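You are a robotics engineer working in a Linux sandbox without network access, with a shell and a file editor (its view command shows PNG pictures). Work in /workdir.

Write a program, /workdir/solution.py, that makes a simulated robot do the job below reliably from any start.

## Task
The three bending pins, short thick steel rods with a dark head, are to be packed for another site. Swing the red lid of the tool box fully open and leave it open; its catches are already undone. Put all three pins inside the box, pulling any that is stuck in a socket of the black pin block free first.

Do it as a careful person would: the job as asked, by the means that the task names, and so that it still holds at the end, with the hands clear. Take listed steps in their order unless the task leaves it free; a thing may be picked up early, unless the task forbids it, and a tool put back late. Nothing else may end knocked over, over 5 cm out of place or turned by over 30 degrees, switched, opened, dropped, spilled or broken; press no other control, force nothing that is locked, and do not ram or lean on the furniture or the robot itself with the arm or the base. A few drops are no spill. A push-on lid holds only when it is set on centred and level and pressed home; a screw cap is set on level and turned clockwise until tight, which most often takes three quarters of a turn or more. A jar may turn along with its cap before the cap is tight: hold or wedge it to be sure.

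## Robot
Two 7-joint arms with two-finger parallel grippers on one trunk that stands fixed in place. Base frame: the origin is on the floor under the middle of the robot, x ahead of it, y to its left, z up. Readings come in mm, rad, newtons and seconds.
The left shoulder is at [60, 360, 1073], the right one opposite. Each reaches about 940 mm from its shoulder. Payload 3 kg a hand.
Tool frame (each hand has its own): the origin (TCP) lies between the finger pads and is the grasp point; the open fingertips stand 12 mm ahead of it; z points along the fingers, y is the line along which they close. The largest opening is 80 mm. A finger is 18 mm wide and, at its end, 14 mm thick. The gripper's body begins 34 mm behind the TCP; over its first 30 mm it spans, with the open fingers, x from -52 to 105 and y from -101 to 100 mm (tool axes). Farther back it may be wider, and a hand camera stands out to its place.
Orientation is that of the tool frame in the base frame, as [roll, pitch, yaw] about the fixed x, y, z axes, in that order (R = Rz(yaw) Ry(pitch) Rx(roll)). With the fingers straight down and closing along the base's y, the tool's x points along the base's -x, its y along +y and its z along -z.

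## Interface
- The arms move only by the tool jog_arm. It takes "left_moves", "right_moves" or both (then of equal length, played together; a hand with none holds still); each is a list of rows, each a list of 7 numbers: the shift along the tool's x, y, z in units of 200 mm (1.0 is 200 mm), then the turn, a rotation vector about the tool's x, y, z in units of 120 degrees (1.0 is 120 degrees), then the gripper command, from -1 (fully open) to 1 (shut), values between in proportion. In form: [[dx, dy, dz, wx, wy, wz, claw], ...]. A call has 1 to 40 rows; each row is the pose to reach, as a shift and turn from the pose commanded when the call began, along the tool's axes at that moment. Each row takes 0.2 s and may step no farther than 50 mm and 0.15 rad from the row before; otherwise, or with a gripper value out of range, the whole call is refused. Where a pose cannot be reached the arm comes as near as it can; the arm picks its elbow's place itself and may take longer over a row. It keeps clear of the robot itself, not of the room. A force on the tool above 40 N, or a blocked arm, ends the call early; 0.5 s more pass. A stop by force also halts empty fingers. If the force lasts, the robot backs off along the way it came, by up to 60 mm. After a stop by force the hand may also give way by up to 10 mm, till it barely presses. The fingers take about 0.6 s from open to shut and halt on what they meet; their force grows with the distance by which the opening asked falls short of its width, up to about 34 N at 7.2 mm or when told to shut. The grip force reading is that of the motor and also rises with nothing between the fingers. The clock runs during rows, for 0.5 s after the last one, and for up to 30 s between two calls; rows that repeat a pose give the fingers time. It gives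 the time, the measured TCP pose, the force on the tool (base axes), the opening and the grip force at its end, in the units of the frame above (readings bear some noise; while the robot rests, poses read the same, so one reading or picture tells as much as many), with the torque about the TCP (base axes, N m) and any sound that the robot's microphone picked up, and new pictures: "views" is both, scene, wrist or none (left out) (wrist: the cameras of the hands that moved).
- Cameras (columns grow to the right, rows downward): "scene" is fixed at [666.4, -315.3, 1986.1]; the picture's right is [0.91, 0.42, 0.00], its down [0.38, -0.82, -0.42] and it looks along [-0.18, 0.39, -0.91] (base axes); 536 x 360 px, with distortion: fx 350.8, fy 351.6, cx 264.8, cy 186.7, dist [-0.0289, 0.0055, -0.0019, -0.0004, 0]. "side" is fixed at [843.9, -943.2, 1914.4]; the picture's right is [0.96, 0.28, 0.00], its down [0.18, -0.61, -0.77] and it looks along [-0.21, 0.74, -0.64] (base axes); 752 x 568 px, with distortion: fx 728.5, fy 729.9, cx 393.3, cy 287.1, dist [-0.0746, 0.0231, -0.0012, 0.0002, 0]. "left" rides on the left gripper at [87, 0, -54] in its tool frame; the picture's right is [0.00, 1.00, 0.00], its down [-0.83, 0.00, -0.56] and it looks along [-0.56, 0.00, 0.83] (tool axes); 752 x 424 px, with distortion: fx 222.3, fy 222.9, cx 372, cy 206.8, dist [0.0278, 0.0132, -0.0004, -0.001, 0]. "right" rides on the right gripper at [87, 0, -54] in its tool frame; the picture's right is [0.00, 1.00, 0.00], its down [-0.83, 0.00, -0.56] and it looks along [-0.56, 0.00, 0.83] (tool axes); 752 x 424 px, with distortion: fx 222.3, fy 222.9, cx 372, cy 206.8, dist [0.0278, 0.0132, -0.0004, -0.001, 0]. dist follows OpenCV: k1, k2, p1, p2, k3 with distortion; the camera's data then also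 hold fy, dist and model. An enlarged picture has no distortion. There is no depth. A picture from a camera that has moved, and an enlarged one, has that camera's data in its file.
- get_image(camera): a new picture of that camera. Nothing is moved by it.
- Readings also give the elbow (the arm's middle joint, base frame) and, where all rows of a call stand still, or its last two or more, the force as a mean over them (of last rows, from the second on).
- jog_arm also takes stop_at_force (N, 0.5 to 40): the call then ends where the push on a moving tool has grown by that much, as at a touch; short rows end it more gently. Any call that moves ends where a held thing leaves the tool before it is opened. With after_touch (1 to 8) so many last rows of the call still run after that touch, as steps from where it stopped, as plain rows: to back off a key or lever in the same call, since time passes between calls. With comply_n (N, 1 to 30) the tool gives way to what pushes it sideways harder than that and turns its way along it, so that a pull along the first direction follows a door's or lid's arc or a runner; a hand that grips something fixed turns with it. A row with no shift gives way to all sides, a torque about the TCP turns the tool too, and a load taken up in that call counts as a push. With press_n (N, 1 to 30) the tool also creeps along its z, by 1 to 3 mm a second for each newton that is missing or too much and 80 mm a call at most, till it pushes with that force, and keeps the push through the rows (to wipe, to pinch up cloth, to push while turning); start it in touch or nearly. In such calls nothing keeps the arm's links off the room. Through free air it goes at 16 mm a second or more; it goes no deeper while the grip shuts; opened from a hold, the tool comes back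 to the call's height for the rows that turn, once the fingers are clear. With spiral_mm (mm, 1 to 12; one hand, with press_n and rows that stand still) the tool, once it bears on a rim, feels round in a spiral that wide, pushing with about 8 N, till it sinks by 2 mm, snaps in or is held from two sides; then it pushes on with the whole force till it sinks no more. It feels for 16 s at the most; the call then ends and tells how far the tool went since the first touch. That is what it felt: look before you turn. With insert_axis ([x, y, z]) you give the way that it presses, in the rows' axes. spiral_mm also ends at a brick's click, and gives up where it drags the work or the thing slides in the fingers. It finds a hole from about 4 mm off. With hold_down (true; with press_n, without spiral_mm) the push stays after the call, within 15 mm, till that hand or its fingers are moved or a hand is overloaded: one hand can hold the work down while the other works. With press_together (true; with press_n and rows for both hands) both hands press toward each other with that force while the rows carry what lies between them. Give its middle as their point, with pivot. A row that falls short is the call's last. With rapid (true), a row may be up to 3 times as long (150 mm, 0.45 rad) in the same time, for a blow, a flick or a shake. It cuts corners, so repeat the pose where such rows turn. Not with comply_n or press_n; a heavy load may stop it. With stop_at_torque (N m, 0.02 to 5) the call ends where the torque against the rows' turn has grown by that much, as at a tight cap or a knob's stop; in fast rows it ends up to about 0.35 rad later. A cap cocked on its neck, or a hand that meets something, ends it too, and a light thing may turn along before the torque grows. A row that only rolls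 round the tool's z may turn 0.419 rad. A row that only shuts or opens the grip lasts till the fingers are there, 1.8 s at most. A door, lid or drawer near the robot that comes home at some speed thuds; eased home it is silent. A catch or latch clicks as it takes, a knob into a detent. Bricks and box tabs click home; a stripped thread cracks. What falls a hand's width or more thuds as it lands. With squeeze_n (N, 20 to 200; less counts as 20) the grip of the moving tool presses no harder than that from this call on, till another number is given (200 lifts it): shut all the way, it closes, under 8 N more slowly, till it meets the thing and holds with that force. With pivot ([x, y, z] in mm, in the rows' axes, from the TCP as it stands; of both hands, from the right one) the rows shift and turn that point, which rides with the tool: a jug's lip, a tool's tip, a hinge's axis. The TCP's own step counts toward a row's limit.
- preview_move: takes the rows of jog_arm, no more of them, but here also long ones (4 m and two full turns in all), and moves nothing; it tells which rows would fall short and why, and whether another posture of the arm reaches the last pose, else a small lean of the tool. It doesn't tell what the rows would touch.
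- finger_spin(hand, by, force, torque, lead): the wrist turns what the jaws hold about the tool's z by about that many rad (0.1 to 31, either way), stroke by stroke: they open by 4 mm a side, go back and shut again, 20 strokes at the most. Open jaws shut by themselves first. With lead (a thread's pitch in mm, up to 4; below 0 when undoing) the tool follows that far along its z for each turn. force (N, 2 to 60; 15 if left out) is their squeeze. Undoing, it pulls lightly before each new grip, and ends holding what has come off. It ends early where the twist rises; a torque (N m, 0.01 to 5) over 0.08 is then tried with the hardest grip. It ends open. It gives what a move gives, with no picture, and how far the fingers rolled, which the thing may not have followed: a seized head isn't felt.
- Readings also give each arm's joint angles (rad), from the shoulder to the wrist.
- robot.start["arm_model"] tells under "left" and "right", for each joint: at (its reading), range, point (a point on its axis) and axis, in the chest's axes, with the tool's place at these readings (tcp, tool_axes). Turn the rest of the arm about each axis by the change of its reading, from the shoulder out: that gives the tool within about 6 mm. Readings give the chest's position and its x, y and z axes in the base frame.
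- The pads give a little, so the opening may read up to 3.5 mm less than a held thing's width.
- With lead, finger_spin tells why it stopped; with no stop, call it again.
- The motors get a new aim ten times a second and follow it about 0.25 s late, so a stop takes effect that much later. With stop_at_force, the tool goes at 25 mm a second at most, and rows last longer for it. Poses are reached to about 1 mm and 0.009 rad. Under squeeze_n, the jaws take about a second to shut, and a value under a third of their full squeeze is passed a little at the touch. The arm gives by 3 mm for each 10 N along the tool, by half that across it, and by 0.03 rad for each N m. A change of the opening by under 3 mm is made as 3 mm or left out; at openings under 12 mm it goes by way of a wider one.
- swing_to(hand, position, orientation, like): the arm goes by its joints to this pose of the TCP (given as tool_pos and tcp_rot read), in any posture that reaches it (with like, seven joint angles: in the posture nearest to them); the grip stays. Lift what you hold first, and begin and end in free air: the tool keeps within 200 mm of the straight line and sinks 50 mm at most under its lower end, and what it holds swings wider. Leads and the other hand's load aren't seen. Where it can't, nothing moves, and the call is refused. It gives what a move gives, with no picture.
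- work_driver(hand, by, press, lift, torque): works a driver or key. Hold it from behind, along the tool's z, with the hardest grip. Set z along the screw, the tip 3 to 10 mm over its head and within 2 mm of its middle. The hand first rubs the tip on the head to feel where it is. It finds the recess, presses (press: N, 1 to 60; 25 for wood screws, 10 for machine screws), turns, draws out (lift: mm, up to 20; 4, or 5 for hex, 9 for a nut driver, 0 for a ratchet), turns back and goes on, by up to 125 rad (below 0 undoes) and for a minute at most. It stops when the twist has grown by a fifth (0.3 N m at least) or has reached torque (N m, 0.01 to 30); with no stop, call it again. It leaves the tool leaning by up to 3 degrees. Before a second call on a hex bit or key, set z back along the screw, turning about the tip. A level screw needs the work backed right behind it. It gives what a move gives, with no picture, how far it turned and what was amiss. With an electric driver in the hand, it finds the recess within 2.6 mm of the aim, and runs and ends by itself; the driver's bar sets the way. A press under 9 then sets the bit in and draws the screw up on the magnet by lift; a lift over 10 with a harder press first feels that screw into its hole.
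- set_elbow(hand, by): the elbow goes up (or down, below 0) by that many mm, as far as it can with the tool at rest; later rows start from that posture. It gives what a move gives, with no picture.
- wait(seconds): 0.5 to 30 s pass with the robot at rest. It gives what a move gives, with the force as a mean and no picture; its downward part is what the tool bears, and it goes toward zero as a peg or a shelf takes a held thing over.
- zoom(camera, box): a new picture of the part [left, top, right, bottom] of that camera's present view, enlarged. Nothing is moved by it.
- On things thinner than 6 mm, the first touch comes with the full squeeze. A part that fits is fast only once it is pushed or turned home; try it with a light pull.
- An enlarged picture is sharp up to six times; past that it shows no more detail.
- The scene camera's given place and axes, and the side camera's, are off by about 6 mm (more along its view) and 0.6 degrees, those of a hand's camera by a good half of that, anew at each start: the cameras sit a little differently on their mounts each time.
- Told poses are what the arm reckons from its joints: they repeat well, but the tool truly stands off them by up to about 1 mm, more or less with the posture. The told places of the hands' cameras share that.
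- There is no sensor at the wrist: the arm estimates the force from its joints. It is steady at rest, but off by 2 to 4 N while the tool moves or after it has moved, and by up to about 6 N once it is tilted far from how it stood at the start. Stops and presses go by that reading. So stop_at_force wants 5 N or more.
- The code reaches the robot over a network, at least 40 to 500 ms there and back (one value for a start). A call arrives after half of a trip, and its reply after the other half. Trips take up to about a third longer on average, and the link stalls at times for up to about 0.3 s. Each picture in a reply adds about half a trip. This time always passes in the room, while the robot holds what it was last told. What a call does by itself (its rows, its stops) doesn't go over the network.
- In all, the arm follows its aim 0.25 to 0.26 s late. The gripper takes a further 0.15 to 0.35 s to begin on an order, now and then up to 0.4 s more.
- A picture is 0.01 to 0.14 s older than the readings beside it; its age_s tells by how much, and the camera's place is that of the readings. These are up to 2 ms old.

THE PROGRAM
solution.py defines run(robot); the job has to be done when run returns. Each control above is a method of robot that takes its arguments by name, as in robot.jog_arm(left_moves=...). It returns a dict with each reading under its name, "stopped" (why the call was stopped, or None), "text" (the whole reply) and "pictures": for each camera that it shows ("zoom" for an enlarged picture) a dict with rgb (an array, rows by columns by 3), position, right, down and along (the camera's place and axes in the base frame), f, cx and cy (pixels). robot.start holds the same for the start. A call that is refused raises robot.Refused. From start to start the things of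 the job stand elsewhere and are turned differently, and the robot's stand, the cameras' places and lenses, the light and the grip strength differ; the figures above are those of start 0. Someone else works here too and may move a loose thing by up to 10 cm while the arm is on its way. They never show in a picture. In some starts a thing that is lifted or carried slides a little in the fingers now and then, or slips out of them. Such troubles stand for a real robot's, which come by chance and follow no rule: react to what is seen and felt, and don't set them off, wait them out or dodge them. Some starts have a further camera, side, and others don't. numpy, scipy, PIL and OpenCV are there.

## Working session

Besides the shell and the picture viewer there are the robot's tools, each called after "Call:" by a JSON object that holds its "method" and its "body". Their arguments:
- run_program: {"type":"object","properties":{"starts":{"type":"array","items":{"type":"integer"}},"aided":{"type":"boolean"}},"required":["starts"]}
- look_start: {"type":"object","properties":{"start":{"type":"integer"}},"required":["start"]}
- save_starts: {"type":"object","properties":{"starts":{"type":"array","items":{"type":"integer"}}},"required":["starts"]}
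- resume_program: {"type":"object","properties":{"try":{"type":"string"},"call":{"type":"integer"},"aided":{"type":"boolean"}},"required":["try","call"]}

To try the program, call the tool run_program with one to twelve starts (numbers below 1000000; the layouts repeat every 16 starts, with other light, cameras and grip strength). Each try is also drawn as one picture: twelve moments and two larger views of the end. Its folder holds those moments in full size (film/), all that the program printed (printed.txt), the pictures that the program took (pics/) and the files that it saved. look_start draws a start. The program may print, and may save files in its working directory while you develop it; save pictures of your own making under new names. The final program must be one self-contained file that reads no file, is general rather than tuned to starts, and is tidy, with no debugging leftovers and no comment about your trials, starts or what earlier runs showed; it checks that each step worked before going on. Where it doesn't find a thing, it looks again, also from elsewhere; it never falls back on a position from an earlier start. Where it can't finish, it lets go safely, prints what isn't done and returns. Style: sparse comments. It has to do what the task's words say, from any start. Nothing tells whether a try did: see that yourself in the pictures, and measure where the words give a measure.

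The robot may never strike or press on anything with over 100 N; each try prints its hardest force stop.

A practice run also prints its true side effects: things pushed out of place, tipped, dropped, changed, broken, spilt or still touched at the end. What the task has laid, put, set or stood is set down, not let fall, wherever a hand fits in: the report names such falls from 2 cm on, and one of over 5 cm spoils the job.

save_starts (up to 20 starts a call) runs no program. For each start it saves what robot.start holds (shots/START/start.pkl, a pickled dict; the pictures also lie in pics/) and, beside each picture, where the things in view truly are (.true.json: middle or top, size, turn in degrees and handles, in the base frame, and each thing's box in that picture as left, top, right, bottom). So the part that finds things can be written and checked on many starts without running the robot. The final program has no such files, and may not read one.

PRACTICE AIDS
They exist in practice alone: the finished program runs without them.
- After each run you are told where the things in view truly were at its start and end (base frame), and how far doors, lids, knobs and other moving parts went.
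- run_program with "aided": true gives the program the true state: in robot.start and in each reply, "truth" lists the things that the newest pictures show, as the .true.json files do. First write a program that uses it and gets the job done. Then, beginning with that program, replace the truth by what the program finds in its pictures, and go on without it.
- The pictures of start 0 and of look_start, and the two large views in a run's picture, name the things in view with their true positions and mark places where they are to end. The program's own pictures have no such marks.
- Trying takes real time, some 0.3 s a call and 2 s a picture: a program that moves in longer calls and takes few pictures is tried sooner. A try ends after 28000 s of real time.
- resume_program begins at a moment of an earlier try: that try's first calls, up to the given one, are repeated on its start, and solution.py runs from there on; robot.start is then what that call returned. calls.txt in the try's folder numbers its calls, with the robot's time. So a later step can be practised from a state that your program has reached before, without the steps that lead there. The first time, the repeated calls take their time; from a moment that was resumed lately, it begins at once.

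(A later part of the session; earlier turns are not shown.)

```bash
cd /workdir/dev; cat p5_job.py
```

```text
SURVEY = [(620, -330, 180), (600, -60, 180), (640, -200, -90), (480, -200, 180), (560, -520, 180),
          (560, 200, 180), (560, 450, 180)]
TRUNK = solid([-90, 0, 1200], [110, 45, 500])
CLUTTER_HEIGHT = 270.0
BOX_SHIFT = 28.0


class Job:
    def __init__(self, robot):
        self.robot, self.reply = robot, robot.start
        self.rng = np.random.default_rng(1)
        self.arms = [Arm(self, "right"), Arm(self, "left")]
        self.overviews = [arm.view(robot.start) for arm in self.arms]
        self.box = self.block = self.worktop = self.handovers = self.box_home = None
        self.loose, self.packed = [], []
        self.failed_picks, self.failed_lays, self.lost_at = [], [], []
        self.stock_taken = self.searched = self.box_shifted = False
        self.swings = self.relays = 0

    @property
    def bench(self):
        return self.box.origin[2] if self.box else BENCH

    @property
    def holder(self):
        return next((arm for arm in self.arms if arm.grip), None)

    def other(self, arm):
        return self.arms[1 - self.arms.index(arm)]

    # Getting about

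    def room(self, arm, box=None, without=(), alone=False):
        """Whatever stands behind the job's things counts as a wall."""
        things = [box or self.box, self.block] + [pin for pin in self.loose if pin not in without]
        solids = [part for thing in things if thing for part in thing.solids()]
        farthest = max([650] + [centre[0] + np.abs(axes[0]) @ half for centre, axes, half in solids])
        back = max(farthest + 30, self.block.origin[0] + 120) if self.block else farthest + 120
        solids += [TRUNK, solid([back + 500, 0, self.bench], [500, 2000, CLUTTER_HEIGHT]),
                   solid([back + 540, 0, 1200], [500, 2000, 1000])]
        other = self.other(arm)
        centres, radii = other.chain.spheres(other.posture[None], other.chain.hand_spheres(80)[0])
        return Room(self.bench, solids, (centres[0] + Z * 5000 * alone, radii), self.worktop)

    def hazard(self, places):
        """An empty hand keeps high over the clutter; a pin is carried low and over bare wood."""
        height = places[:, 2] - self.bench
        if not self.holder:
            return 1 + 3 * ramp(height, 260, 120)
        x, y, _ = self.box.local(places).T
        over_lid = ramp(np.maximum(np.abs(x + 170) - 70, np.abs(y) - BOX_HALF[1]), 50, 0)
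        off_bench = ramp(self.worktop.margin(places), 110, 10) * ~self.box.covers(places)
        by_clutter = ramp(self.worktop.clearance(places - Z * height[:, None]), 140, 40)
        return 1 + (height / 150) ** 2 + 3 * over_lid + 4 * by_clutter + 20 * off_bench

    def plans(self, arm, options, rooms, opening, **how):
        if not options:
            return []
        return best_plans(arm.chain, options, rooms, arm.chain.hand_spheres(opening), self.rng, arm.posture, **how)

    def travel(self, arm, plans):
        """Swings to the first posture of the best plan that has a clear way, and gives that plan."""
        room, grip = self.room(arm), arm.grip
        hand = arm.chain.hand_spheres(arm.opening, grip.load() if grip else ())
        for plan in plans:
            router = Router(arm.chain, hand, room, self.hazard, [arm.posture, plan.postures[0]])
            hops = router.find(self.rng)
            if hops is None:
                continue
            arm.parked = False
            for hop in (router.eased(hops, self.rng) if grip else hops)[1:]:
                there = arm.swing(hop)
                if grip:
                    self.check_hold(arm)
                if not there:
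                    raise Trouble(f"the {arm.side} arm was stopped on its way")
            return plan
        raise Trouble(f"the {arm.side} arm has no clear way")

    def park(self, arm):
        if not arm.parked:
            place = np.array([280.0, -470.0 * arm.chain.mirror, 1380.0])
            options = [(0, [(place, hand_frame(yaw * DEG))], None) for yaw in range(0, 360, 45)]
            self.travel(arm, self.plans(arm, options, self.room(arm), 80))
            arm.parked = True

    def look(self, target, yaws, distance):
        options = look_options(target, yaws, distance)
        arms = sorted(self.arms, key=lambda arm: np.linalg.norm(arm.chain.point[0] - target) + 120 * arm.parked)
        for arm in [self.holder] if self.holder else arms:
            if self.plans(arm, options, self.room(arm, alone=True), 80):
                self.park(self.other(arm))
                self.travel(arm, self.plans(arm, options, self.room(arm), 80))
                if not arm.grip and arm.opening < 75:
                    arm.set_fingers(80)
                return arm.view()
        raise Trouble("no arm can look there")

    def look_at_box(self, from_behind=False):
        box = self.box
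        yaws = [(abs(k) * 0.1, box.yaw + np.pi * from_behind + k * DEG) for k in (0, -25, 25, -50, 50)]
        yaws += [(cost + 12, yaw + np.pi) for cost, yaw in yaws]
        if box.lid:
            return self.look(box.on_body([-20, 0, RIM]), yaws, 360)
        return self.look(box.on_body([20, 0, LID_TOP]), yaws, 280)

    def look_over_bench(self, places):
        """Gives a picture of each place that an arm can look at."""
        for x, y, yaw in places:
            yaws = [(abs(k) * 0.15, (yaw + k) * DEG) for k in (0, -20, 20, -45, 45)]
            try:
                yield self.look(np.array([x, y, self.bench]), yaws, 430)
            except Trouble as trouble:
                print("Skipping a look:", trouble)

    # Finding things

    def place_box(self, box):
        if self.box:
            self.packed = [Pin(box.on_body(self.box.local(pin.top)), box.axes @ self.box.axes.T @ pin.way)
                           for pin in self.packed]
            if np.linalg.norm(box.origin - self.box.origin) > 15:
                self.handovers = None
        self.box = box

    def find_box(self):
        """Gives a near picture of the box; searches the bench if it is not where it was."""
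        self.box = self.box or spot_box(self.overviews, self.bench)
        if self.box and not self.block:
            self.block = spot_block(self.overviews, self.box)
        elsewhere = self.look_over_bench(SURVEY[::-1])
        for _ in SURVEY:
            box = None
            if self.box:
                view = self.look_at_box()
                if box := refind_box(view, self.box):
                    self.place_box(box)
                    return view
                box = spot_box([view], self.bench)
            if not box and (view := next(elsewhere, None)):
                box = spot_box([view], self.bench)
            if box:
                self.place_box(box)
        raise Trouble("the tool box was not found")

    def take_stock(self):
        view = self.find_box()
        if not self.worktop:
            self.overviews.append(view)
        if self.box.lid > LID_UPRIGHT and not self.holder:
            seen = packed_pins([view], self.box)
            if len(seen) < len(self.packed):
                seen = max(seen, packed_pins([self.look_at_box(from_behind=True)], self.box), key=len)
            self.packed = seen
        self.stock_taken = True

    def find_pins(self):
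        views = []
        places = [(*place[:2], yaw) for place in self.lost_at for yaw in (180, -90, 90)]
        for view in self.look_over_bench(places + SURVEY):
            views.append(view)
            if len(views) >= 2:
                self.loose = self.pins_seen(views)
                if sum(self.failures(pin.middle, self.arms) < 2 for pin in self.loose) + len(self.packed) >= PINS:
                    break
        if not self.worktop:
            self.worktop = Worktop(self.overviews + views, self.box, self.loose + [self.block])
        self.lost_at, self.searched = [], True

    def pins_seen(self, views):
        if not self.worktop or not self.block:
            self.block = spot_block(views, self.box) or self.block
        standing = standing_pins(views, self.box, self.block) if self.block else []
        screens = self.box.screens() + [part for thing in [self.block] + standing if thing for part in thing.solids()]
        lying = lying_pins(views, screens, BENCH_MIDDLE + Z * (self.bench + LYING_HEIGHT), BENCH_HALF)
        return standing + [pin for pin in lying if not self.block or pin.middle[0] < self.block.origin[0] + 110]

    def note_lost_pin(self, place):
        self.lost_at = [place]
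        self.stock_taken = self.searched = False

    # The lid

    def lid_plans(self, arm, **how):
        angles = [self.box.lid, *np.linspace(self.box.lid, LID_OPEN, 9), LID_OPEN]
        rooms = [self.room(arm, replace(self.box, lid=angle), **how) for angle in angles]
        return self.plans(arm, lid_options(self.box), rooms, 80, with_fingers=False, tries=24)

    def open_lid(self):
        arm = max(self.arms, key=lambda one: best_score(self.lid_plans(one, alone=True)))
        self.park(self.other(arm))
        plan = self.travel(arm, self.lid_plans(arm))
        self.stock_taken = False
        if not self.swings:
            self.box_home = self.box.origin
        try:
            if arm.opening < 78:
                arm.set_fingers(80)
            swing = self.reach_for_tab(arm, plan.note)
            arm.set_fingers(0, squeeze_n=20)
            self.swing_lid(arm, swing)
            self.box = replace(self.box, lid=LID_OPEN)
            self.swings += 1
        finally:
            arm.set_fingers(80)
            arm.jog([backed_off(arm.aim, 40 if self.box.lid == LID_OPEN else 90)])

    def reach_for_tab(self, arm, leans):
        for stops in ([60], [30, 0]):
            box, share = fit([arm.view()], self.box, 12, turns=())
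            if share < 0.35 or np.linalg.norm(box.origin - self.box.origin) > 10:
                raise Trouble("the tab is not where it was")
            self.box = box
            swing = lid_swing(box, *leans, 36)
            if not arm.jog([backed_off(swing[0], distance) for distance in stops], 10, stop_at_force=10):
                raise Trouble("the hand met something on its way to the tab")
        return swing

    def swing_lid(self, arm, swing):
        """If the hand is stopped before the lid stands upright, it eases the lid back."""
        for first in range(1, len(swing), 7):
            if abs(arm.opening - 2 * TAB_HALF[1]) > 5:
                raise Trouble("the tab is not in the fingers")
            if not arm.jog(swing[first:first + 7], 13, stop_at_force=18):
                reached = np.argmin([np.linalg.norm(place - arm.aim[0]) for place, _ in swing])
                if np.interp(reached, [0, len(swing) - 1], [self.box.lid, LID_OPEN]) > LID_UPRIGHT:
                    return
                arm.jog(swing[reached::-1], 13, stop_at_force=18)
                raise Trouble("the lid did not follow")

    def make_room_for_lid(self):
        """The lid rests on something behind the box, so the box is slid forward a little."""
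        options = wall_options(self.box, self.box_home + heading(self.box.yaw) * BOX_SHIFT - self.box.origin)

        def plans(arm, **how):
            return self.plans(arm, options, self.room(arm, **how), APPROACH_OPENING, with_fingers=False)

        arm = max(self.arms, key=lambda one: best_score(plans(one, alone=True)))
        self.park(self.other(arm))
        poses = self.travel(arm, plans(arm)).poses
        arm.set_fingers(APPROACH_OPENING)
        self.stock_taken = False
        try:
            if not arm.jog(poses[1:2], 10, stop_at_force=10):
                raise Trouble("the hand met something on its way to the box's wall")
            arm.set_fingers(0, squeeze_n=200)
            if not 0.5 < arm.opening < 12:
                raise Trouble("the fingers missed the box's wall")
            self.box_shifted = True
            arm.jog(poses[2:3], 5, stop_at_force=35)
            self.box = self.box.moved((arm.aim[0] - poses[1][0]) * [1, 1, 0], np.zeros(3))
        finally:
            arm.set_fingers(APPROACH_OPENING)
            arm.jog([raised(arm.aim, 60)])

    # The pins

    def check_hold(self, arm):
        if not arm.grip:
            raise Trouble("the pin slipped out of the fingers")

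    def failures(self, place, arms, within=20):
        return sum(arm in arms and np.linalg.norm(tried - place) < within for arm, tried in self.failed_picks)

    def pick_plans(self, arm, pin, **how):
        return self.plans(arm, pick_options(pin), self.room(arm, without=[pin], **how), APPROACH_OPENING)

    def box_plans(self, arm, grip, **how):
        options = box_options(self.box, grip, self.packed + self.failed_lays, arm.chain.point[0])
        return self.plans(arm, options, self.room(arm, **how), RELEASE_OPENING, tries=8)

    def free_spots(self, pins):
        """Bare wood in front of the block, away from the box and from these pins."""
        taken = self.box.screens() + [part for thing in pins + [self.block] if thing for part in thing.solids()]
        spots = self.worktop.spots[distance_to(self.worktop.spots + Z * 20, taken) > 75]
        return spots[spots[:, 0] < (self.block.origin[0] - 40 if self.block else np.inf)]

    def rate_handovers(self):
        """How well the arm that best reaches into the box could take a pin at each spot and yaw."""
        packer = max(self.arms, key=lambda arm: best_score(self.box_plans(arm, LEVEL_GRIP, alone=True)))
        options = []
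        for spot, yaw in product(self.free_spots([]), YAWS):
            pin = bench_option(0, spot, yaw * DEG, LEVEL_GRIP)[2]
            for pitch in PITCHES:
                cost, poses, _ = lying_option(pin, False, pitch, 0, LEVEL_GRIP.reach)
                options.append((cost, poses[:3], (*spot[:2], yaw % 180)))
        room = self.room(packer, without=self.loose, alone=True)
        plans = self.plans(packer, options, room, APPROACH_OPENING, tries=4, keep=None)
        return {plan.note: plan.score for plan in plans[::-1]}

    def relay_plans(self, arm, grip, without):
        """Places on the bench from which the pin can be taken to the box."""
        self.handovers = self.handovers or self.rate_handovers()
        others = [pin for pin in self.loose + self.failed_lays if pin not in without]
        options = []
        for spot in self.free_spots(others):
            cost = 8 * ramp(self.worktop.margin(spot), 200, 80) + 12 * self.failures(spot, self.arms, 70)
            options += [bench_option(cost - score, spot, yaw * DEG, grip) for yaw in YAWS
                        if (score := self.handovers.get((*spot[:2], yaw % 180))) is not None]
        return self.plans(arm, options, self.room(arm, without=without, alone=True), RELEASE_OPENING, tries=6)

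    def lay_plans(self, arm, grip, without=(), **how):
        """Into the box if there is room to spare, else onto the bench to be gripped anew."""
        lays = self.box_plans(arm, grip, **how)
        yield from (plan for plan in lays if self.relays > 1 or plan.gap > 7 and crowding(plan.note, self.packed) < 5)
        yield from self.relay_plans(arm, grip, without)
        yield from lays

    def choose_pin(self):
        """The arm and the pin that are easiest, best without a hand-over by way of the bench."""
        choices = []
        for arm in self.arms:
            picks = []
            for pin in self.loose:
                picks += [(plan.score - 80 * self.failures(pin.middle, [arm]), plan.note, pin)
                          for plan in self.pick_plans(arm, pin, alone=True)[:1]]
            for score, grip, pin in sorted(picks, key=lambda pick: -pick[0]):
                if lay := next(self.lay_plans(arm, grip, [pin], alone=True), None):
                    choices.append((score + 100 * self.box.covers(lay.note.middle), arm, pin))
                    break
        if not choices:
            raise Trouble("no pin can be taken to the box")
        return max(choices, key=lambda choice: choice[0])[1:]

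    def pick(self, arm, pin):
        self.failed_picks.append((arm, pin.middle))
        self.park(self.other(arm))
        plan = self.travel(arm, self.pick_plans(arm, pin))
        arm.set_fingers(APPROACH_OPENING)
        self.loose.remove(pin)
        poses, self.searched = plan.poses, False
        try:
            for stage in (1, 2):
                poses = self.aim_at_pin(arm, pin, plan)
                if not arm.jog(poses[1:stage + 1], 10, stop_at_force=12) and not arm.is_at(poses[2], 5):
                    raise Trouble("the hand met something on its way to the pin")
            arm.set_fingers(0, squeeze_n=200)
            if not is_pin_wide(arm.opening):
                raise Trouble("the fingers missed the pin")
            arm.grip = plan.note
            self.pull_free(arm, poses[2:])
        except Trouble:
            arm.grip, self.lost_at = None, [pin.middle]
            arm.set_fingers(APPROACH_OPENING)
            arm.jog([poses[1], poses[0]] if arm.is_at(poses[2], 30) else [poses[0]])
            raise
        self.failed_picks.pop()

    def aim_at_pin(self, arm, pin, plan):
        """The plan's poses, put right by a picture from close by."""
        seen = refind_pin(arm.view(), pin, self.box, self.block)
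        if seen is None or any(np.linalg.norm(seen.middle - other.middle) < 20 for other in self.loose):
            raise Trouble("the pin is not where it was")
        shift, sine = seen.middle - pin.middle, np.cross(pin.way, seen.way)[2] * np.sign(pin.way @ seen.way)
        if np.linalg.norm(np.cross(shift, pin.way)) > 14 or np.linalg.norm(shift) > 25 or abs(sine) > 0.17:
            self.loose.append(seen)
            raise Trouble("the pin has been moved")
        spin = turn(Z, sine)
        return [(seen.middle + spin @ (place - pin.middle), spin @ frame) for place, frame in plan.poses]

    def pull_free(self, arm, poses):
        """Lifts the pin straight up, and twists it to and fro if it sticks."""
        for twist in (0, 10, -10, 15, -15):
            way = [(place, turn(Z, twist * DEG) @ frame) for place, frame in poses[1:]]
            if twist:
                arm.jog([(arm.aim[0] + Z * 4, way[0][1])], 4)
            arm.jog([pose for pose in way if pose[0][2] > arm.aim[0][2]], 6, stop_at_force=34)
            self.check_hold(arm)
            if arm.is_at(way[-1], 9):
                return
        arm.jog([poses[0]], 6, stop_at_force=15)
        raise Trouble("the pin did not come free")

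    def lay(self, arm, plans):
        plan = self.travel(arm, plans)
        in_box = self.box.covers(plan.note.middle)
        if in_box:
            view = arm.view()
            box, share = best_fit([fit([view], self.box, reach) for reach in (12, 110)])
            if share < 0.45 or np.linalg.norm(box.origin - self.box.origin) > 12:
                self.stock_taken = False
                raise Trouble("the box is not where it was")
        try:
            down = arm.jog(plan.poses[1:], 8, stop_at_force=25)
            self.check_hold(arm)
            if not down and not arm.is_at(plan.poses[-1], 16, 0.3):
                self.failed_lays.append(plan.note)
                raise Trouble("the pin met something on its way down")
            arm.grip = None
            arm.set_fingers(RELEASE_OPENING + 4 * (arm.opening > 22))
        finally:
            arm.jog([raised(arm.aim, plan.poses[0][0][2] - arm.aim[0][2])], 15)
        self.failed_lays, self.relays = [], 0 if in_box else self.relays + 1
        self.check_laid(arm.view(), plan.note, in_box)

    def check_laid(self, view, pin, in_box):
        if not in_box:
            self.loose.append(refind_pin(view, pin, self.box, self.block) or pin)
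            return
        near = [seen for seen in packed_pins([view], self.box) if np.linalg.norm(seen.middle - pin.middle) < 30]
        self.packed.append(pin)
        self.stock_taken = bool(near and self.loose)

    # The whole

    def next_step(self):
        """Does what is due; gives False when nothing is left that could be done."""
        if not self.stock_taken:
            self.take_stock()
        elif self.holder:
            self.lay(self.holder, self.lay_plans(self.holder, self.holder.grip))
        elif len(self.loose) + len(self.packed) < PINS and not self.searched:
            self.find_pins()
        elif LID_UPRIGHT < self.box.lid < LID_OPEN and self.swings and not self.box_shifted:
            self.make_room_for_lid()
        elif self.box.lid < (LID_OPEN if self.swings < 2 else LID_UPRIGHT):
            self.open_lid()
        elif self.loose:
            self.pick(*self.choose_pin())
        else:
            return False
        return True

    def let_go(self, arm):
        options = [bench_option(np.linalg.norm(spot - arm.aim[0]) * 0.05, spot, yaw * DEG, arm.grip)
                   for spot, yaw in product(self.free_spots(self.loose + self.failed_lays), YAWS)]
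        self.lay(arm, self.plans(arm, options, self.room(arm), RELEASE_OPENING, tries=4))

    def attempt(self, step, *arguments):
        """Gives the step's result, or None if it ran into trouble."""
        try:
            return step(*arguments)
        except (Trouble, self.robot.Refused) as trouble:
            print("Trouble:", trouble)
            return None

    def do(self):
        setbacks = 0
        for _ in range(70):
            going = self.attempt(self.next_step)
            setbacks += going is None
            if going is False or setbacks >= 16:
                break
        for _ in range(3):
            if self.holder:
                self.attempt(self.let_go, self.holder)
        for arm in self.arms * 2:
            if not arm.grip:
                self.attempt(self.park, arm)
        self.report()

    def report(self):
        undone = []
        if not self.box or self.box.lid < LID_OPEN:
            undone.append("the lid is not fully open")
        if len(self.packed) < PINS:
            undone.append(f"only {len(self.packed)} of the {PINS} pins are in the box")
        if not all(arm.parked for arm in self.arms):
            undone.append("the hands are not clear")
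        print("Not done: " + "; ".join(undone) if undone else "Done: the lid is open and the pins are in the box")


def run(robot):
    Job(robot).do()
```

```bash
cd /workdir/dev; cat p4a_view.py p4b_find.py
```

```text
def ramp(values, zero, one):
    return np.clip((values - zero) / (one - zero), 0, 1)


def tints(rgb):
    """Red over green and green over blue as log ratios, and the brightness."""
    rgb = rgb.astype(np.float32)
    logs = np.log(cv2.GaussianBlur(rgb, (0, 0), 0.6) + 4)
    return logs[..., 0] - logs[..., 1], logs[..., 1] - logs[..., 2], rgb.max(2)


def wood_colour(rgb):
    """Tints and brightness of the bench, which is a little warmer than the greys whatever the colour cast."""
    colours = np.stack(tints(rgb), -1).reshape(-1, 3)
    colours = colours[colours[:, 2] > 0.45 * np.median(colours[:, 2])]
    grey = np.median(colours[colours[:, 1] < np.percentile(colours[:, 1], 45)], axis=0)
    red, warm, _ = (colours - grey).T
    wooden = (red > 0) & (red < 0.28) & (warm > 0.13) & (warm < 0.38)
    return np.median(colours[wooden], axis=0) if wooden.mean() > 0.01 else grey + [0.11, 0.22, 0]


def first_hit(origin, points, solids):
    """Where the lines of sight enter a solid, as a share of the way to the points."""
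    first = np.full(points.shape[:-1], np.inf)
    for centre, axes, half in solids:
        start, way = (origin - centre) @ axes, (points - origin) @ axes + 1e-9
        a, b = (-half - start) / way, (half - start) / way
        near, far = np.minimum(a, b).max(-1), np.maximum(a, b).min(-1)
        first = np.where((near < far) & (far > 0), np.minimum(first, near), first)
    return first


class View:
    """A picture with its camera, and how red, dark and wooden each pixel looks."""

    def __init__(self, picture, wood):
        self.axes = np.column_stack([picture[name] for name in ("right", "down", "along")])
        self.place = np.array(picture["position"], float)
        self.focal = np.array([picture["f"], picture.get("fy", picture["f"])])
        self.centre = np.array([picture["cx"], picture["cy"]])
        self.dist = np.array(picture.get("dist", np.zeros(5)), float)
        self.size = np.array(picture["rgb"].shape[1::-1])
        self.opening = None
        red, warm, value = tints(picture["rgb"])
        red, warm, value = red - wood[0], warm - wood[1], value / wood[2]
        wooden = ramp(warm, -0.15, -0.04) * ramp(warm, 0.3, 0.2) * ramp(red, 0.4, 0.25) * ramp(value, 0.25, 0.45)
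        self.maps = {"red": ramp(red, 0.2, 0.75) * ramp(warm - 0.3 * red, 0.1, -0.05),
                     "dark": ramp(value, 0.75, 0.3), "wood": wooden, "not wood": 1 - wooden,
                     "light": np.log(value + 0.05)}

    def project(self, points):
        """Pixels of the points, and which of them are in the picture and clear of the fingers."""
        local = (points - self.place) @ self.axes
        x, y = np.clip(np.moveaxis(local[..., :2] / np.maximum(local[..., 2:], 1), -1, 0), -3, 3)
        k1, k2, p1, p2, k3 = self.dist
        r = x * x + y * y
        gain = 1 + r * (k1 + r * (k2 + r * k3))
        pixels = self.centre + self.focal * np.stack([x * gain + 2 * p1 * x * y + p2 * (r + 2 * x * x),
                                                      y * gain + 2 * p2 * x * y + p1 * (r + 2 * y * y)], -1)
        seen = (local[..., 2] > 20) & (r < 4) & (pixels > 1).all(-1) & (pixels < self.size - 2).all(-1)
        if self.opening is not None:
            beside = np.abs(x) * 93 - self.opening / 2
            seen &= (y < 0.27) | (y < 0.78) & ((beside < -6) | (beside > 85 * y - 4))
        return pixels, seen

    def sample(self, name, points):
        pixels, seen = self.project(points)
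        values = ndimage.map_coordinates(self.maps[name], np.moveaxis(pixels[..., ::-1], -1, 0),
                                         order=1, mode="nearest")
        return values, seen

    def along(self, corners, inside, spacing):
        """Points along a line of corners, with the normals that point away from inside as seen here."""
        edges = np.diff(corners, axis=0)
        ends = np.concatenate([[0], np.cumsum(np.linalg.norm(edges, axis=1))])
        marks = np.arange(spacing / 2, ends[-1], spacing)
        k = np.searchsorted(ends, marks) - 1
        points = corners[k] + unit(edges[k]) * (marks - ends[k])[:, None]
        normals = unit(np.cross(edges[k], points - self.place) + 1e-9)
        return points, normals * np.sign(((points - inside) * normals).sum(1, keepdims=True))

    def outline(self, cloud, spacing):
        """The rim of a convex part, as seen here."""
        middle = cloud.mean(0)
        toward = unit(middle - self.place)
        side = unit(np.cross(toward, [0.6, 0.8, 0.01]))
        local = (cloud - self.place) @ np.column_stack([side, np.cross(toward, side), toward])
        flat = 1000 * local[:, :2] / np.maximum(local[:, 2:], 5)
        hull = cv2.convexHull(flat.astype(np.float32), returnPoints=False).ravel()
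        return self.along(cloud[np.append(hull, hull[0])], middle, spacing)

    def contrasts(self, name, points, normals, reach, blur, screens=()):
        """How strongly a look ends at 41 offsets along each normal, within twice reach; and which are seen."""
        offsets = np.linspace(-2.8, 2.8, 57)[:, None] * reach
        values, seen = self.sample(name, points[:, None] + normals[:, None] * offsets)
        width = 10 * blur / reach
        fall = ndimage.gaussian_filter1d(values, width, order=1, mode="nearest") * width * -2.5
        seen = ndimage.minimum_filter1d(seen, 5) & (first_hit(self.place, points, screens) > 1)[:, None]
        return (np.clip(fall, 0, 1) * seen)[:, 8:-8], seen[:, 28]


def fit(views, thing, reach, shifts=None, turns=(Z,), screens=()):
    """Moves a thing till its outline lies on the pictures' edges; gives it and the share that does."""
    shifts = turn(Z, thing.yaw).T[:2] if shifts is None else shifts
    count = len(shifts) + len(turns)
    steps = {4: 5, 5: 3}.get(count, 8)
    grid = np.stack(np.meshgrid(*[np.linspace(-1, 1, 2 * steps + 1)] * count), -1).reshape(-1, count)
    while True:
        blur = max(0.8 * reach / steps, 0.8)
        rows = [(*view.contrasts(name, points, normals, reach, blur, screens), points, normals)
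                for view in views for name, (points, normals) in thing.edges(view)]
        contrasts, seen, points, normals = (np.concatenate(column) for column in zip(*rows))
        if seen.sum() < 8:
            return thing, 0.0
        contrasts, points, normals = contrasts[seen], points[seen], normals[seen]
        radius = np.linalg.norm(points - thing.middle, axis=1).max()
        moves = np.array([[*way, 0, 0, 0] for way in shifts] + [[0, 0, 0, *axis / radius] for axis in turns])
        levers = np.hstack([normals, np.cross(points - thing.middle, normals)]) @ moves.T
        score = -0.002 * len(points) * (grid ** 2).sum(1)
        for lever, contrast in zip(levers, contrasts):
            score += np.interp(grid @ lever, np.linspace(-2, 2, 41), contrast)
        motion = reach * grid[score.argmax()] @ moves
        thing = thing.moved(motion[:3], motion[3:])
        if reach < 2.1:
            return thing, float((contrasts.max(1) > 0.2).mean())
        reach = max(2, reach * min(0.55, 2.2 / steps))


@dataclass
class Pads:
    """The edges of the dark pads against the pale fingers, which show where a hand's camera really sits."""
    middle: np.ndarray
    frame: np.ndarray
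    opening: float

    def moved(self, shift, spin):
        return Pads(self.middle + shift, turn(spin, 1) @ self.frame, self.opening)

    def edges(self, view):
        for side in (-1, 1):
            corners = self.middle + (PAD_EDGE + Y * self.opening / 2) * [1, side, 1] @ self.frame.T
            yield "dark", view.along(corners, corners.mean(0), 1.0)


class HandCamera:
    """Places a hand's pictures by the tool's pose and by what they show of the pads."""

    def __init__(self, picture):
        self.wood = wood_colour(picture["rgb"])
        self.mounts = []

    def view(self, picture, pose, opening):
        place, frame = pose
        view = View(picture, self.wood)
        if opening > 70:
            pads, _ = fit([view], Pads(place, frame, opening), 12, view.axes.T, ())
            pads, share = fit([view], pads, 2, view.axes.T, [view.axes[:, 2]])
            if share > 0.8:
                self.mounts.append(np.vstack([view.place - pads.middle, view.axes.T]) @ pads.frame)
        if self.mounts:
            mount = np.median(self.mounts, axis=0) @ frame.T
            view.place, view.axes = place + mount[0], mount[1:].T
        view.opening = opening
        return view


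class TopView:
    """What several pictures show of one level, on a grid. Patterns are rows of look, weight and area."""
    STEP = 3.0

    def __init__(self, views, centre, half, screens=(), yaw=0.0):
        x, y = np.meshgrid(*[np.arange(-h, h + 1, self.STEP) for h in half], indexing="ij")
        self.points, self.yaw = centre + np.stack([x, y, 0 * x], -1) @ turn(Z, yaw).T, yaw
        self.views, self.weights, self.layers = views, [], {}
        for view in views:
            seen = view.project(self.points)[1] & (first_hit(view.place, self.points, screens) > 1)
            distance = np.linalg.norm(self.points - view.place, axis=-1)
            self.weights.append(seen * ((view.place[2] - centre[2]) / distance) ** 3 * 400 / distance)
        self.known = sum(self.weights) > 0

    def layer(self, name):
        """The mean look in each cell, and a half where no picture shows it."""
        if name not in self.layers:
            total = sum(view.sample(name, self.points)[0] * w for view, w in zip(self.views, self.weights))
            self.layers[name] = ((total + 5e-7) / (sum(self.weights) + 1e-6)).astype(np.float32)
        return self.layers[name]

    def search(self, pattern, angles, count, apart):
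        """The best places for a pattern: score, point and heading."""
        x, y = np.mgrid[-36:37, -36:37] * self.STEP
        best, bearing = np.full(self.known.shape, -np.inf), np.zeros(self.known.shape)
        for angle in angles:
            along, across = x * np.cos(angle) + y * np.sin(angle), np.abs(y * np.cos(angle) - x * np.sin(angle))
            kernels = {}
            for name, weight, start, end, inner, outer in pattern:
                area = ramp(np.minimum(along - start, end - along), -1.5, 1.5) * (across >= inner) \
                    * ramp(outer - across, -1.5, 1.5)
                kernels[name] = kernels.get(name, 0) + weight * area / area.sum()
            score = sum(cv2.filter2D(self.layer(name) - 0.5, -1, kernel, borderType=cv2.BORDER_CONSTANT)
                        for name, kernel in kernels.items())
            bearing[score > best] = angle
            best = np.maximum(best, score)
        found = []
        for _ in range(count):
            cell = np.unravel_index(best.argmax(), best.shape)
            found.append((best[cell], self.points[cell], self.yaw + bearing[cell]))
            offset = (self.points - self.points[cell]) @ turn(Z, found[-1][2])
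            best[(np.abs(offset[..., :2]) < apart).all(-1)] = -np.inf
        return found


BLOCK_PATTERN = [("dark", 1, -68, 68, 0, 20), ("wood", 0.6, -75, 75, 45, 60),
                 ("wood", 0.2, 88, 104, 0, 25), ("wood", 0.2, -104, -88, 0, 25)]
PIN_PATTERN = [("wood", -1, -40, 54, 0, 6), ("wood", 1, -55, 55, 14, 22), ("wood", 0.3, 64, 74, 0, 8),
               ("dark", 0.8, -55, -44, 0, 8), ("dark", -0.3, -35, 54, 0, 6)]
PACKED_PATTERN = [("light", 1, -46, 46, 0, 7), ("light", -1, -46, 46, 12, 19)]
BENCH_MIDDLE, BENCH_HALF = np.array([650.0, 0.0, 0.0]), (400, 750)
LOW_CLUTTER = 40.0


def mean_look(views, name, points, screens=()):
    """The mean look of the points in each picture that shows most of them."""
    looks = []
    for view in views:
        values, seen = view.sample(name, points)
        seen &= first_hit(view.place, points, screens) > 1
        if seen.mean() > 0.6:
            looks.append(values[seen].mean())
    return looks


def large_patches(mask, share):
    """The patches of a mask that have at least this share of the largest one's area."""
    labels, _ = ndimage.label(mask)
    areas = np.bincount(labels[mask], minlength=1)
    return mask & (areas[labels] >= share * areas.max())


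def best_fit(fits):
    return max(fits, key=lambda item: item[1], default=(None, 0))


def tab_evidence(views, box):
    """Above 0 where the pictures show a tab at this lid's front, below 0 where they show none."""
    x, y = np.meshgrid(np.arange(109, 124, 2.0), [-70, -60, -50, -24, -8, 8, 24, 50, 60, 70])
    points = box.on_lid(np.stack([x, y, 0 * x + TAB[2]], -1))
    total = 0.0
    for view in views:
        red, seen = view.sample("red", points)
        front, _, height = box.local(view.place) - TAB
        if seen.all() and -0.1 * height < front < 2 * height:
            total += (red[3:7].mean(0) - red[np.r_[:3, 7:10]].mean(0)).max() - 0.25
    return total


def facing_right_way(views, box):
    if box.lid:
        return box
    return max(box, box.moved(np.zeros(3), Z * np.pi), key=lambda way: tab_evidence(views, way))


def spot_box(views, bench):
    """The box, shut or open, from the largest red patch; None if no lid fits it."""
    found = []
    for lid in (0.0, LID_OPEN):
        middle = Box(np.zeros(3), 0.0, lid).on_lid(Z * (LID_TOP - 15))
        top = TopView(views, BENCH_MIDDLE + Z * (bench + middle[2]), BENCH_HALF)
        patch = top.points[large_patches(top.layer("red") > 0.6, 1.0)]
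        if len(patch) < 100:
            continue
        centre, (length, width), angle = cv2.minAreaRect(patch[:, :2].astype(np.float32))
        for yaw in (angle + 90 * (length > width) + np.array([0, 180])) * DEG:
            origin = np.array([*centre, bench]) - heading(yaw) * middle[0]
            found.append(fit(views, Box(origin, yaw, lid), 60))
    box, share = best_fit(found)
    if box and len(views) > 1:
        lifted, better = fit(views, box, 50, (X, Y, Z))
        if abs(lifted.origin[2] - bench) > 10 and better > share + 0.15:
            box, share = lifted, better
    return facing_right_way(views, box) if share > 0.45 else None


def raised_lid_angle(view, box):
    def support(angle):
        contrasts, seen = view.contrasts("red", *view.outline(replace(box, lid=angle).on_lid(LID_SHAPE), 10), 2, 1.2)
        return contrasts.max(1).sum() / max(seen.sum(), 1)

    angle = max(np.arange(85, 111, 2.5) * DEG, key=support)
    return angle if angle < LID_OPEN - 6 * DEG else LID_OPEN


def refind_box(view, guess):
    """The box near where it was, with its lid at any angle; None if the picture doesn't bear that out."""
    box, share = fit([view], guess, 30)
    if share < 0.72:
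        angles = [*np.arange(0, 96, 5) * DEG, LID_OPEN]
        others = [fit([view], replace(guess, lid=angle), 12) for angle in angles]
        box, share = best_fit([(box, share), fit([view], guess, 110)] + others)
    if box.lid > LID_UPRIGHT:
        box = replace(box, lid=raised_lid_angle(view, box))
    return facing_right_way([view], box) if share > 0.6 else None


def spot_block(views, box):
    screens = box.screens()
    top = TopView(views, BENCH_MIDDLE + Z * (box.origin[2] + 12), BENCH_HALF, screens)
    found = []
    for score, place, yaw in top.search(BLOCK_PATTERN, np.arange(0, 180, 10) * DEG, 4, 60):
        block, share = fit(views, Block(place - Z * 12, yaw), 20, screens=screens)
        found.append((block, score + 2 * share))
    block, score = best_fit(found)
    return block if score > 1.3 else None


def is_standing(views, pin, screens):
    """Every picture is dark where the head would be, and most show steel just over the socket."""
    head = mean_look(views, "dark", rod(pin.at(3), pin.at(HEAD_LENGTH - 3), 5), screens)
    shaft = mean_look(views, "dark", rod(pin.at(60), pin.at(72), 4), screens)
    return min(head, default=0) > 0.65 and np.median(shaft or 0) < 0.85


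def standing_pins(views, box, block):
    pins = [Pin(socket + Z * (BLOCK_PLATE + PIN_LENGTH), -Z) for socket in block.sockets()]
    return [pin for pin in pins if is_standing(views, pin, box.screens())]


def shows_head_and_steel(views, pin, screens):
    shaft, head = rod(pin.at(40), pin.at(PIN_LENGTH - 8), 4), rod(pin.at(3), pin.at(HEAD_LENGTH - 3), 6)
    return max(mean_look(views, "dark", head, screens), default=0) > 0.25 and \
        all(min(mean_look(views, name, shaft, screens), default=0) < limit
            for name, limit in (("red", 0.35), ("dark", 0.8), ("wood", 0.3)))


def lying_pins(views, screens, centre, half):
    """Steel rods with a dark end on the wood, the clearest first."""
    found = []
    for score, place, yaw in TopView(views, centre, half, screens).search(
            PIN_PATTERN, np.arange(0, 360, 7.5) * DEG, 10, (70, 16)):
        if score > 0.8:
            pin, share = fit(views, Pin(place - heading(yaw) * PIN_LENGTH / 2, heading(yaw)), 8, screens=screens)
            total = score + share + 0.27 * shows_head_and_steel(views, pin, screens)
            if total > 1.94:
                found.append((total, pin))
    return distinct([pin for _, pin in sorted(found, key=lambda item: -item[0])])


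def packed_pins(views, box):
    """Bright streaks on the dark floor of the box."""
    top = TopView(views, box.on_body(Z * (FLOOR + 14)), np.array(BOX_HALF) - WALL - 3, box.solids(), box.yaw)
    top.layers["light"] = np.where(top.known, top.layer("light") - np.median(top.layer("light")) + 0.5, 0.5)
    streaks = top.search(PACKED_PATTERN, np.arange(0, 180, 5) * DEG, PINS, (85, 15))
    return distinct([Pin(place - heading(yaw) * PIN_LENGTH / 2 - Z * 3, heading(yaw))
                     for score, place, yaw in streaks if score > 0.56])


def distinct(pins):
    return [pin for k, pin in enumerate(pins)
            if all(distance_to(pin.middle, other.solids()) > 3 for other in pins[:k])]


@dataclass
class Socketed:
    """A standing pin together with its block, whose long edges steady the fit."""
    pin: Pin
    block: Block

    @property
    def middle(self):
        return self.pin.middle

    @property
    def yaw(self):
        return self.block.yaw

    def moved(self, shift, spin):
        return Socketed(self.pin.moved(shift, spin), self.block.moved(shift, spin))

    def edges(self, view):
        return [*self.pin.edges(view), *self.block.edges(view)]


def refind_pin(view, pin, box, block):
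    """The pin as seen from close by, or None."""
    screens = box.screens()
    if pin.upright:
        found, share = fit([view], Socketed(pin, block), 10, turns=(), screens=screens)
        return found.pin if share > 0.3 and is_standing([view], found.pin, screens) else None
    near = lying_pins([view], screens + (block.solids() if block else []), pin.middle, (170, 170))
    return min(near, key=lambda other: np.linalg.norm(other.middle - pin.middle), default=None)


class Worktop:
    """The front edge of the bench, its bare spots, and the other things that lie on it."""

    def __init__(self, views, box, things):
        solids = [part for thing in things if thing for part in thing.solids()]
        top = TopView(views, BENCH_MIDDLE + Z * box.origin[2], BENCH_HALF, box.screens() + solids)
        wood = (top.layer("wood") > 0.75) | (distance_to(top.points, solids) < 20)
        wood = large_patches(ndimage.binary_closing(wood, iterations=3), 0.2)
        self.edge = np.median(top.points[wood.argmax(0), 0, 0][wood.any(0)])
        bare = (ndimage.distance_transform_edt(wood) * top.STEP > 75) & (self.margin(top.points) > 90)
        self.spots = top.points[::10, ::10][bare[::10, ::10]]
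        clutter = ~wood & top.known & (self.margin(top.points) > 15) & (distance_to(top.points, box.screens()) > 30)
        self.corner, self.to_clutter = top.points[0, 0], ndimage.distance_transform_edt(~clutter) * top.STEP

    def margin(self, points):
        return points[..., 0] - self.edge

    def clearance(self, points):
        x, y, z = np.moveaxis(points - self.corner, -1, 0)
        beside = ndimage.map_coordinates(self.to_clutter, np.array([x, y]) / TopView.STEP, order=0, mode="nearest")
        return np.hypot(beside, np.maximum(z - LOW_CLUTTER, 0))
```

```bash
cd /workdir/dev; cat mock.py mockrun.py logproxy.py; ls; ls .. | head -30
```

```text
import pickle,json,time,sys
np.set_printoptions(precision=2,suppress=True,linewidth=160)
def tag():
    f=sys._getframe(); n=[]
    while f: n+=[f.f_code.co_name]*(f.f_code.co_name!='g'); f=f.f_back
    return (n[n.index('next_step')-1] if 'next_step' in n else 'end')+('~' if 'travel' in n else '')
class Mock:
    class Refused(Exception): pass
    def __init__(s,i,box=None):
        s.start=st=pickle.load(open(f'/workdir/shots/{i}/start.pkl','rb'))
        T=sum([json.load(open(f'/workdir/shots/{i}/pics/000_{c}.true.json'))['things'] for c in('scene','right','left')],[])
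        b=[o for o in T if o['name']=='tool box'][0]; yaw=(b['yaw']-90)*DEG; s.box=box or Box(np.array([*b['centre'][:2],900.])-3*heading(yaw),yaw)
        cs=sorted({tuple(o['centre']) for o in T if o['name']=='bending pin'},key=lambda c:c[1])
        s.pins=[Pin(np.array(c)+Z*57.5,-Z) if c[2]>940 else Pin(np.array(c)-Y*57.5,Y) for c in cs]
        s.block=Block(np.array([*np.mean([p.top for p in s.pins if p.upright],0)[:2],900]),np.pi/2); k=s.block.origin
        s.clutter={n:solid(k+c,h) for n,c,h in(('jug',[154,215,0],[60,60,150]),('oil',[174,376,0],[32,58,250]),('spray',[160,561,0],[42,45,255]),('vbase',[-310,648,0],[112,93,40]),('vice',[-320,640,0],[100,45,112]),('jaws',[-343,640,0],[35,76,124]),('dish',[-178,-280,0],[68,75,42]),('stand',[0,-260,0],[15,15,158]))}
        s.ch={h:Chain(st,h) for h in('left','right')}; s.q={h:s.ch[h].rest.copy() for h in s.ch}; s.op={h:80. for h in s.ch}; s.held={h:None for h in s.ch}
        s.t=0; s.n=0; st.update(s.reply()); s.trace=[]; s.slip=None
    def pose(s,h): p,R=s.ch[h].forward(s.q[h]); return p[0],R[0]
    def reply(s):
        r={'stopped':None,'text':'','clock':s.t}; s.n+=1
        for h in s.ch:
            p,R=s.pose(h); r.update({h+'_tool_pos':p,h+'_tcp_rot':Rotation.from_matrix(R).as_euler('xyz'),h+'_joint angles':s.q[h],h+'_opening':s.op[h],h+'_ft_force':[0,0,0]})
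        return r
    def get_image(s,camera): return {'pictures':{camera:None}}
    def swing_to(s,hand,position,orientation,like):
        for q in np.linspace(s.q[hand],like,7): s.trace.append((hand,q,s.held[hand] not in(None,'lid','wall'),s.op[hand],tag()))
        s.q[hand]=np.array(like); s.t+=2.2; return s.reply()
    def jog_arm(s,**kw):
        h='left' if 'left_moves' in kw else 'right'; rows=np.array(kw[h+'_moves']); p0,R0=s.pose(h); assert 0<len(rows)<=40
        for r in rows:
            s.q[h]=s.ch[h].solve(s.q[h][None],p0+R0@r[:3]*200,R0@turn(r[3:6],120*DEG),4)[0][0]; s.t+=.3; s.trace.append((h,s.q[h],False,s.op[h],tag()))
        p,R=s.pose(h); want=(1-rows[-1,6])*40
        if want<5 and s.held[h] is None:
            s.op[h]=0
            if np.linalg.norm(p-s.box.on_lid(TAB))<15: s.held[h]='lid'; s.op[h]=70
            if abs(s.box.local(p)[0]-101)<5 and abs(s.box.local(p)[2]-112)<5: s.held[h]='wall'; s.op[h]=3; s.p0=p
            for q in s.pins:
                if distance_to(p[None],q.solids())[0]<2: s.held[h]=(q,(q.top-p)@R,q.way@R); s.op[h]=19; s.pins=[x for x in s.pins if x is not q]; break
        elif want>=5:
            if s.held[h]=='lid':
                s.box=replace(s.box,lid=LID_OPEN if p[2]>1200 else 0)
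                if distance_to(s.box.on_lid(np.array([[-104,y,176] for y in range(-190,191,10)])),[s.clutter['jaws']]).min()<0: s.box=Box(s.box.origin+[-12,8,0],s.box.yaw,91*DEG)
            elif s.held[h]=='wall': s.box=s.box.moved(p-s.p0,np.zeros(3))
            elif s.held[h]:
                q,t,w=s.held[h]; d=np.linalg.norm(t); way=unit((R@w)*[1,1,0]); s.pins.append(Pin(p-way*d-Z*3,way))
            s.held[h]=None; s.op[h]=want
        return s.reply()
    def near(s):
        out={}
        for h in s.ch:
            Q=np.array([t[1] for t in s.trace if t[0]==h]); c,r=s.ch[h].spheres(Q,s.ch[h].hand_spheres(50)[0]); r=r.copy(); r[:len(s.ch[h].arm_spheres[0])]-=12
            tags=[t[4] for t in s.trace if t[0]==h]
            for n,o in s.clutter.items(): d=(distance_to(c,[o])-r).min(1); out[n]=min(out.get(n,(999,'')),(d.min(),tags[d.argmin()]))
        P=np.array([s.ch[h].forward(q)[0][0] for h,q,held,op,_ in s.trace if held]).reshape(-1,3); P=P[~s.box.covers(P)]
        return ' '.join(f'{n}{v:.0f}@{t}' for n,(v,t) in out.items() if v<30)+(f' edge{(P[:,0]-s.block.origin[0]+345).min():.0f}({((P[:,0]-s.block.origin[0]+345)<30).mean():.2f}) top{P[:,2].max()-900:.0f}' if len(P) else '')
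class HandCamera:
    def __init__(s,p): pass
    def view(s,*a): return 'view'
def fit(views,thing,*a,**k): return M.box,1.
def spot_box(*a): return M.box
refind_box=spot_box
def spot_block(*a): return M.block
def standing_pins(*a): return [p for p in M.pins if p.upright]
def lying_pins(*a): return [p for p in M.pins if not p.upright and not M.box.covers(p.middle)]
def packed_pins(*a): return [p for p in M.pins if M.box.covers(p.middle)]
def refind_pin(view,pin,*a): return min([p for p in M.pins if np.linalg.norm(p.middle-pin.middle)<150],key=lambda p:np.linalg.norm(p.middle-pin.middle),default=None)
class Worktop(Worktop):
    def __init__(s,*a):
        k=M.block.origin; s.edge=k[0]-348; g=k+np.array([[x,y,0] for x in range(-258,100,30) for y in range(-290,600,30)])
        s.spots=g[distance_to(g+Z*5,list(M.clutter.values()))>75]
        x,y=np.meshgrid(np.arange(250,1051,3.),np.arange(-750,751,3.),indexing='ij'); P=np.stack([x,y,0*x+905],-1); s.corner=P[0,0]-Z*5
        s.to_clutter=np.maximum(distance_to(P,list(M.clutter.values())),0)
exec(''.join(open(f'/workdir/dev/{f}.py').read()+'\n' for f in ['p0_head','p1_kin','p2_opts','p4a_view','p4b_find','p3_arm','p5_job','mock']))
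def traced(name,fmt):
    f=getattr(Job,name)
    def g(self,*a,**k):
        r=f(self,*a,**k); out.append(fmt(self,a,r)); return r
    setattr(Job,name,g)
last={}
ot=Job.travel
def tr(self,arm,plans):
    p=ot(self,arm,plans); last['p']=p; last['a']=arm.side[0]; return p
Job.travel=tr
traced('open_lid',lambda s,a,r:f"lid{last['a']}{np.round(np.array(last['p'].note)/[DEG,DEG,1]).astype(int)}g{last['p'].gap:.0f}")
traced('pick',lambda s,a,r:f"|{last['a']}({last['p'].note.slope/DEG:.0f},{last['p'].note.reach:.0f})g{last['p'].gap:.0f}")
traced('make_room_for_lid',lambda s,a,r:f"shift{last['a']}g{last['p'].gap:.0f}")
def fl(s,a,_):
    r=last['p'].note; return (f"box({s.box.local(r.middle)[1]:.0f})" if s.box.covers(r.middle) else f"relay({r.middle[0]:.0f},{r.middle[1]:.0f})")+f"g{last['p'].gap:.0f}"
traced('lay',fl)
def print2(*a): out.append(' '.join(map(str,a))[:60]) if not str(a[0]).startswith('Done') else None
import builtins; print=print2
def go(i,box=None,edit=None):
    global M,out
    out=[]; M=Mock(i,box); t0=time.time()
    if edit: edit(M)
    run(M)
    builtins.print(i,sum(bool(M.box.covers(p.middle)) for p in M.pins),f'{M.t:.0f}s cpu{time.time()-t0:.0f}',*out,'#',M.near(),flush=True)
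if __name__=='__main__':
    for i in map(int,sys.argv[1:] or range(16)): go(i)


import pickle as _pk, time as _time, traceback as _tb, sys as _sys
class _Log:
    def __init__(s,robot):
        s._r=robot; s.start=robot.start; s.Refused=robot.Refused; s.log=[('start','',{},s._strip(robot.start),0)]; s.t0=_time.process_time()
        s.drops=0; s.rnd=np.random.default_rng(int(robot.start['pictures']['left']['rgb'].sum()))
    def _strip(s,rep):
        d={k:v for k,v in rep.items() if k!='pictures'}
        d['pictures']={n:{k:v for k,v in p.items() if k!='rgb'} for n,p in (rep.get('pictures') or {}).items()}
        return d
    def __getattr__(s,name):
        f=getattr(s._r,name)
        def g(**kw):
            st=[x.name for x in _tb.extract_stack()[:-1]]; st=st[max([0]+[i for i,n in enumerate(st) if n=='run']):]
            t=_time.process_time()-s.t0
            try: rep=f(**kw)
            except s.Refused as e:
                s.log.append((name,'/'.join(st[1:]),kw,{'refused':str(e)},t)); s.t0=_time.process_time(); raise
            s.log.append((name,'/'.join(st[1:]),kw,s._strip(rep),t)); s.t0=_time.process_time()
            if CHAOS and name=='swing_to' and 14<rep[kw['hand']+'_opening']<29 and 'lay' in st and s.drops<CHAOS and s.rnd.random()<0.22:
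                s.drops+=1; h=kw['hand']; print('chaos drop at',np.round(rep[h+'_tool_pos']))
                s.jog_arm(**{h+'_moves':[[0]*6+[0.1]]*4}); return s.jog_arm(**{h+'_moves':[[0]*6+[1]]*6})
            return rep
        return g
NOTES=[]
CHAOS=0
_run=run
def run(robot):
    r=_Log(robot)
    try: _run(r)
    except Exception: print(_tb.format_exc()[-1500:])
    finally:
        _pk.dump({'log':r.log,'notes':NOTES},open('log.pkl','wb'))
base.py
build.sh
cands0.pkl
cands1.pkl
common.py
data.py
dbg.py
events.py
firsts.pkl
geo.py
kin0.py
lidviews.pkl
logproxy.py
m1.txt
m2.txt
mock.py
mockrun.py
mont.py
onlevel.txt
p0_head.py
p1_kin.py
p2_opts.py
p3_arm.bak
p3_arm.low
p3_arm.py
p4a_view.py
p4b_find.py
p5_job.bak
p5_job.py
pinviews0.pkl
pinviews1.pkl
probe1.py
probe2.py
probe3.py
probe4.py
reach.py
replay.py
showlog.py
t_body.py
t_cand.py
t_cand2.py
t_cand3.py
t_cand4.py
t_clut.py
t_col.py
t_col2.py
t_col3.py
t_col4.py
t_col5.py
t_f5.py
t_f6.py
t_f7.py
t_f8.py
t_find1.py
t_find2.py
t_find3.py
t_find4.py
t_fit1.py
t_fit2.py
t_grips.py
t_h.py
t_lay.py
t_lid.py
t_lid2.py
t_lid3.py
t_lid4.py
t_map.py
t_off.py
t_off2.py
t_pad0.py
t_pad1.py
t_r1.py
t_r2.py
t_r3.py
t_route.py
t_route2.py
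t_shape.py
t_shape2.py
t_shape3.py
t_slide.py
t_slips.py
t_st.py
t_st2.py
t_tab.py
t_tab2.py
t_v.py
t_wt.py
t_wt2.py
truth_eyes.py
util.py
dev
pics
runs
shots
solution.py
start0
t1.png
view
```

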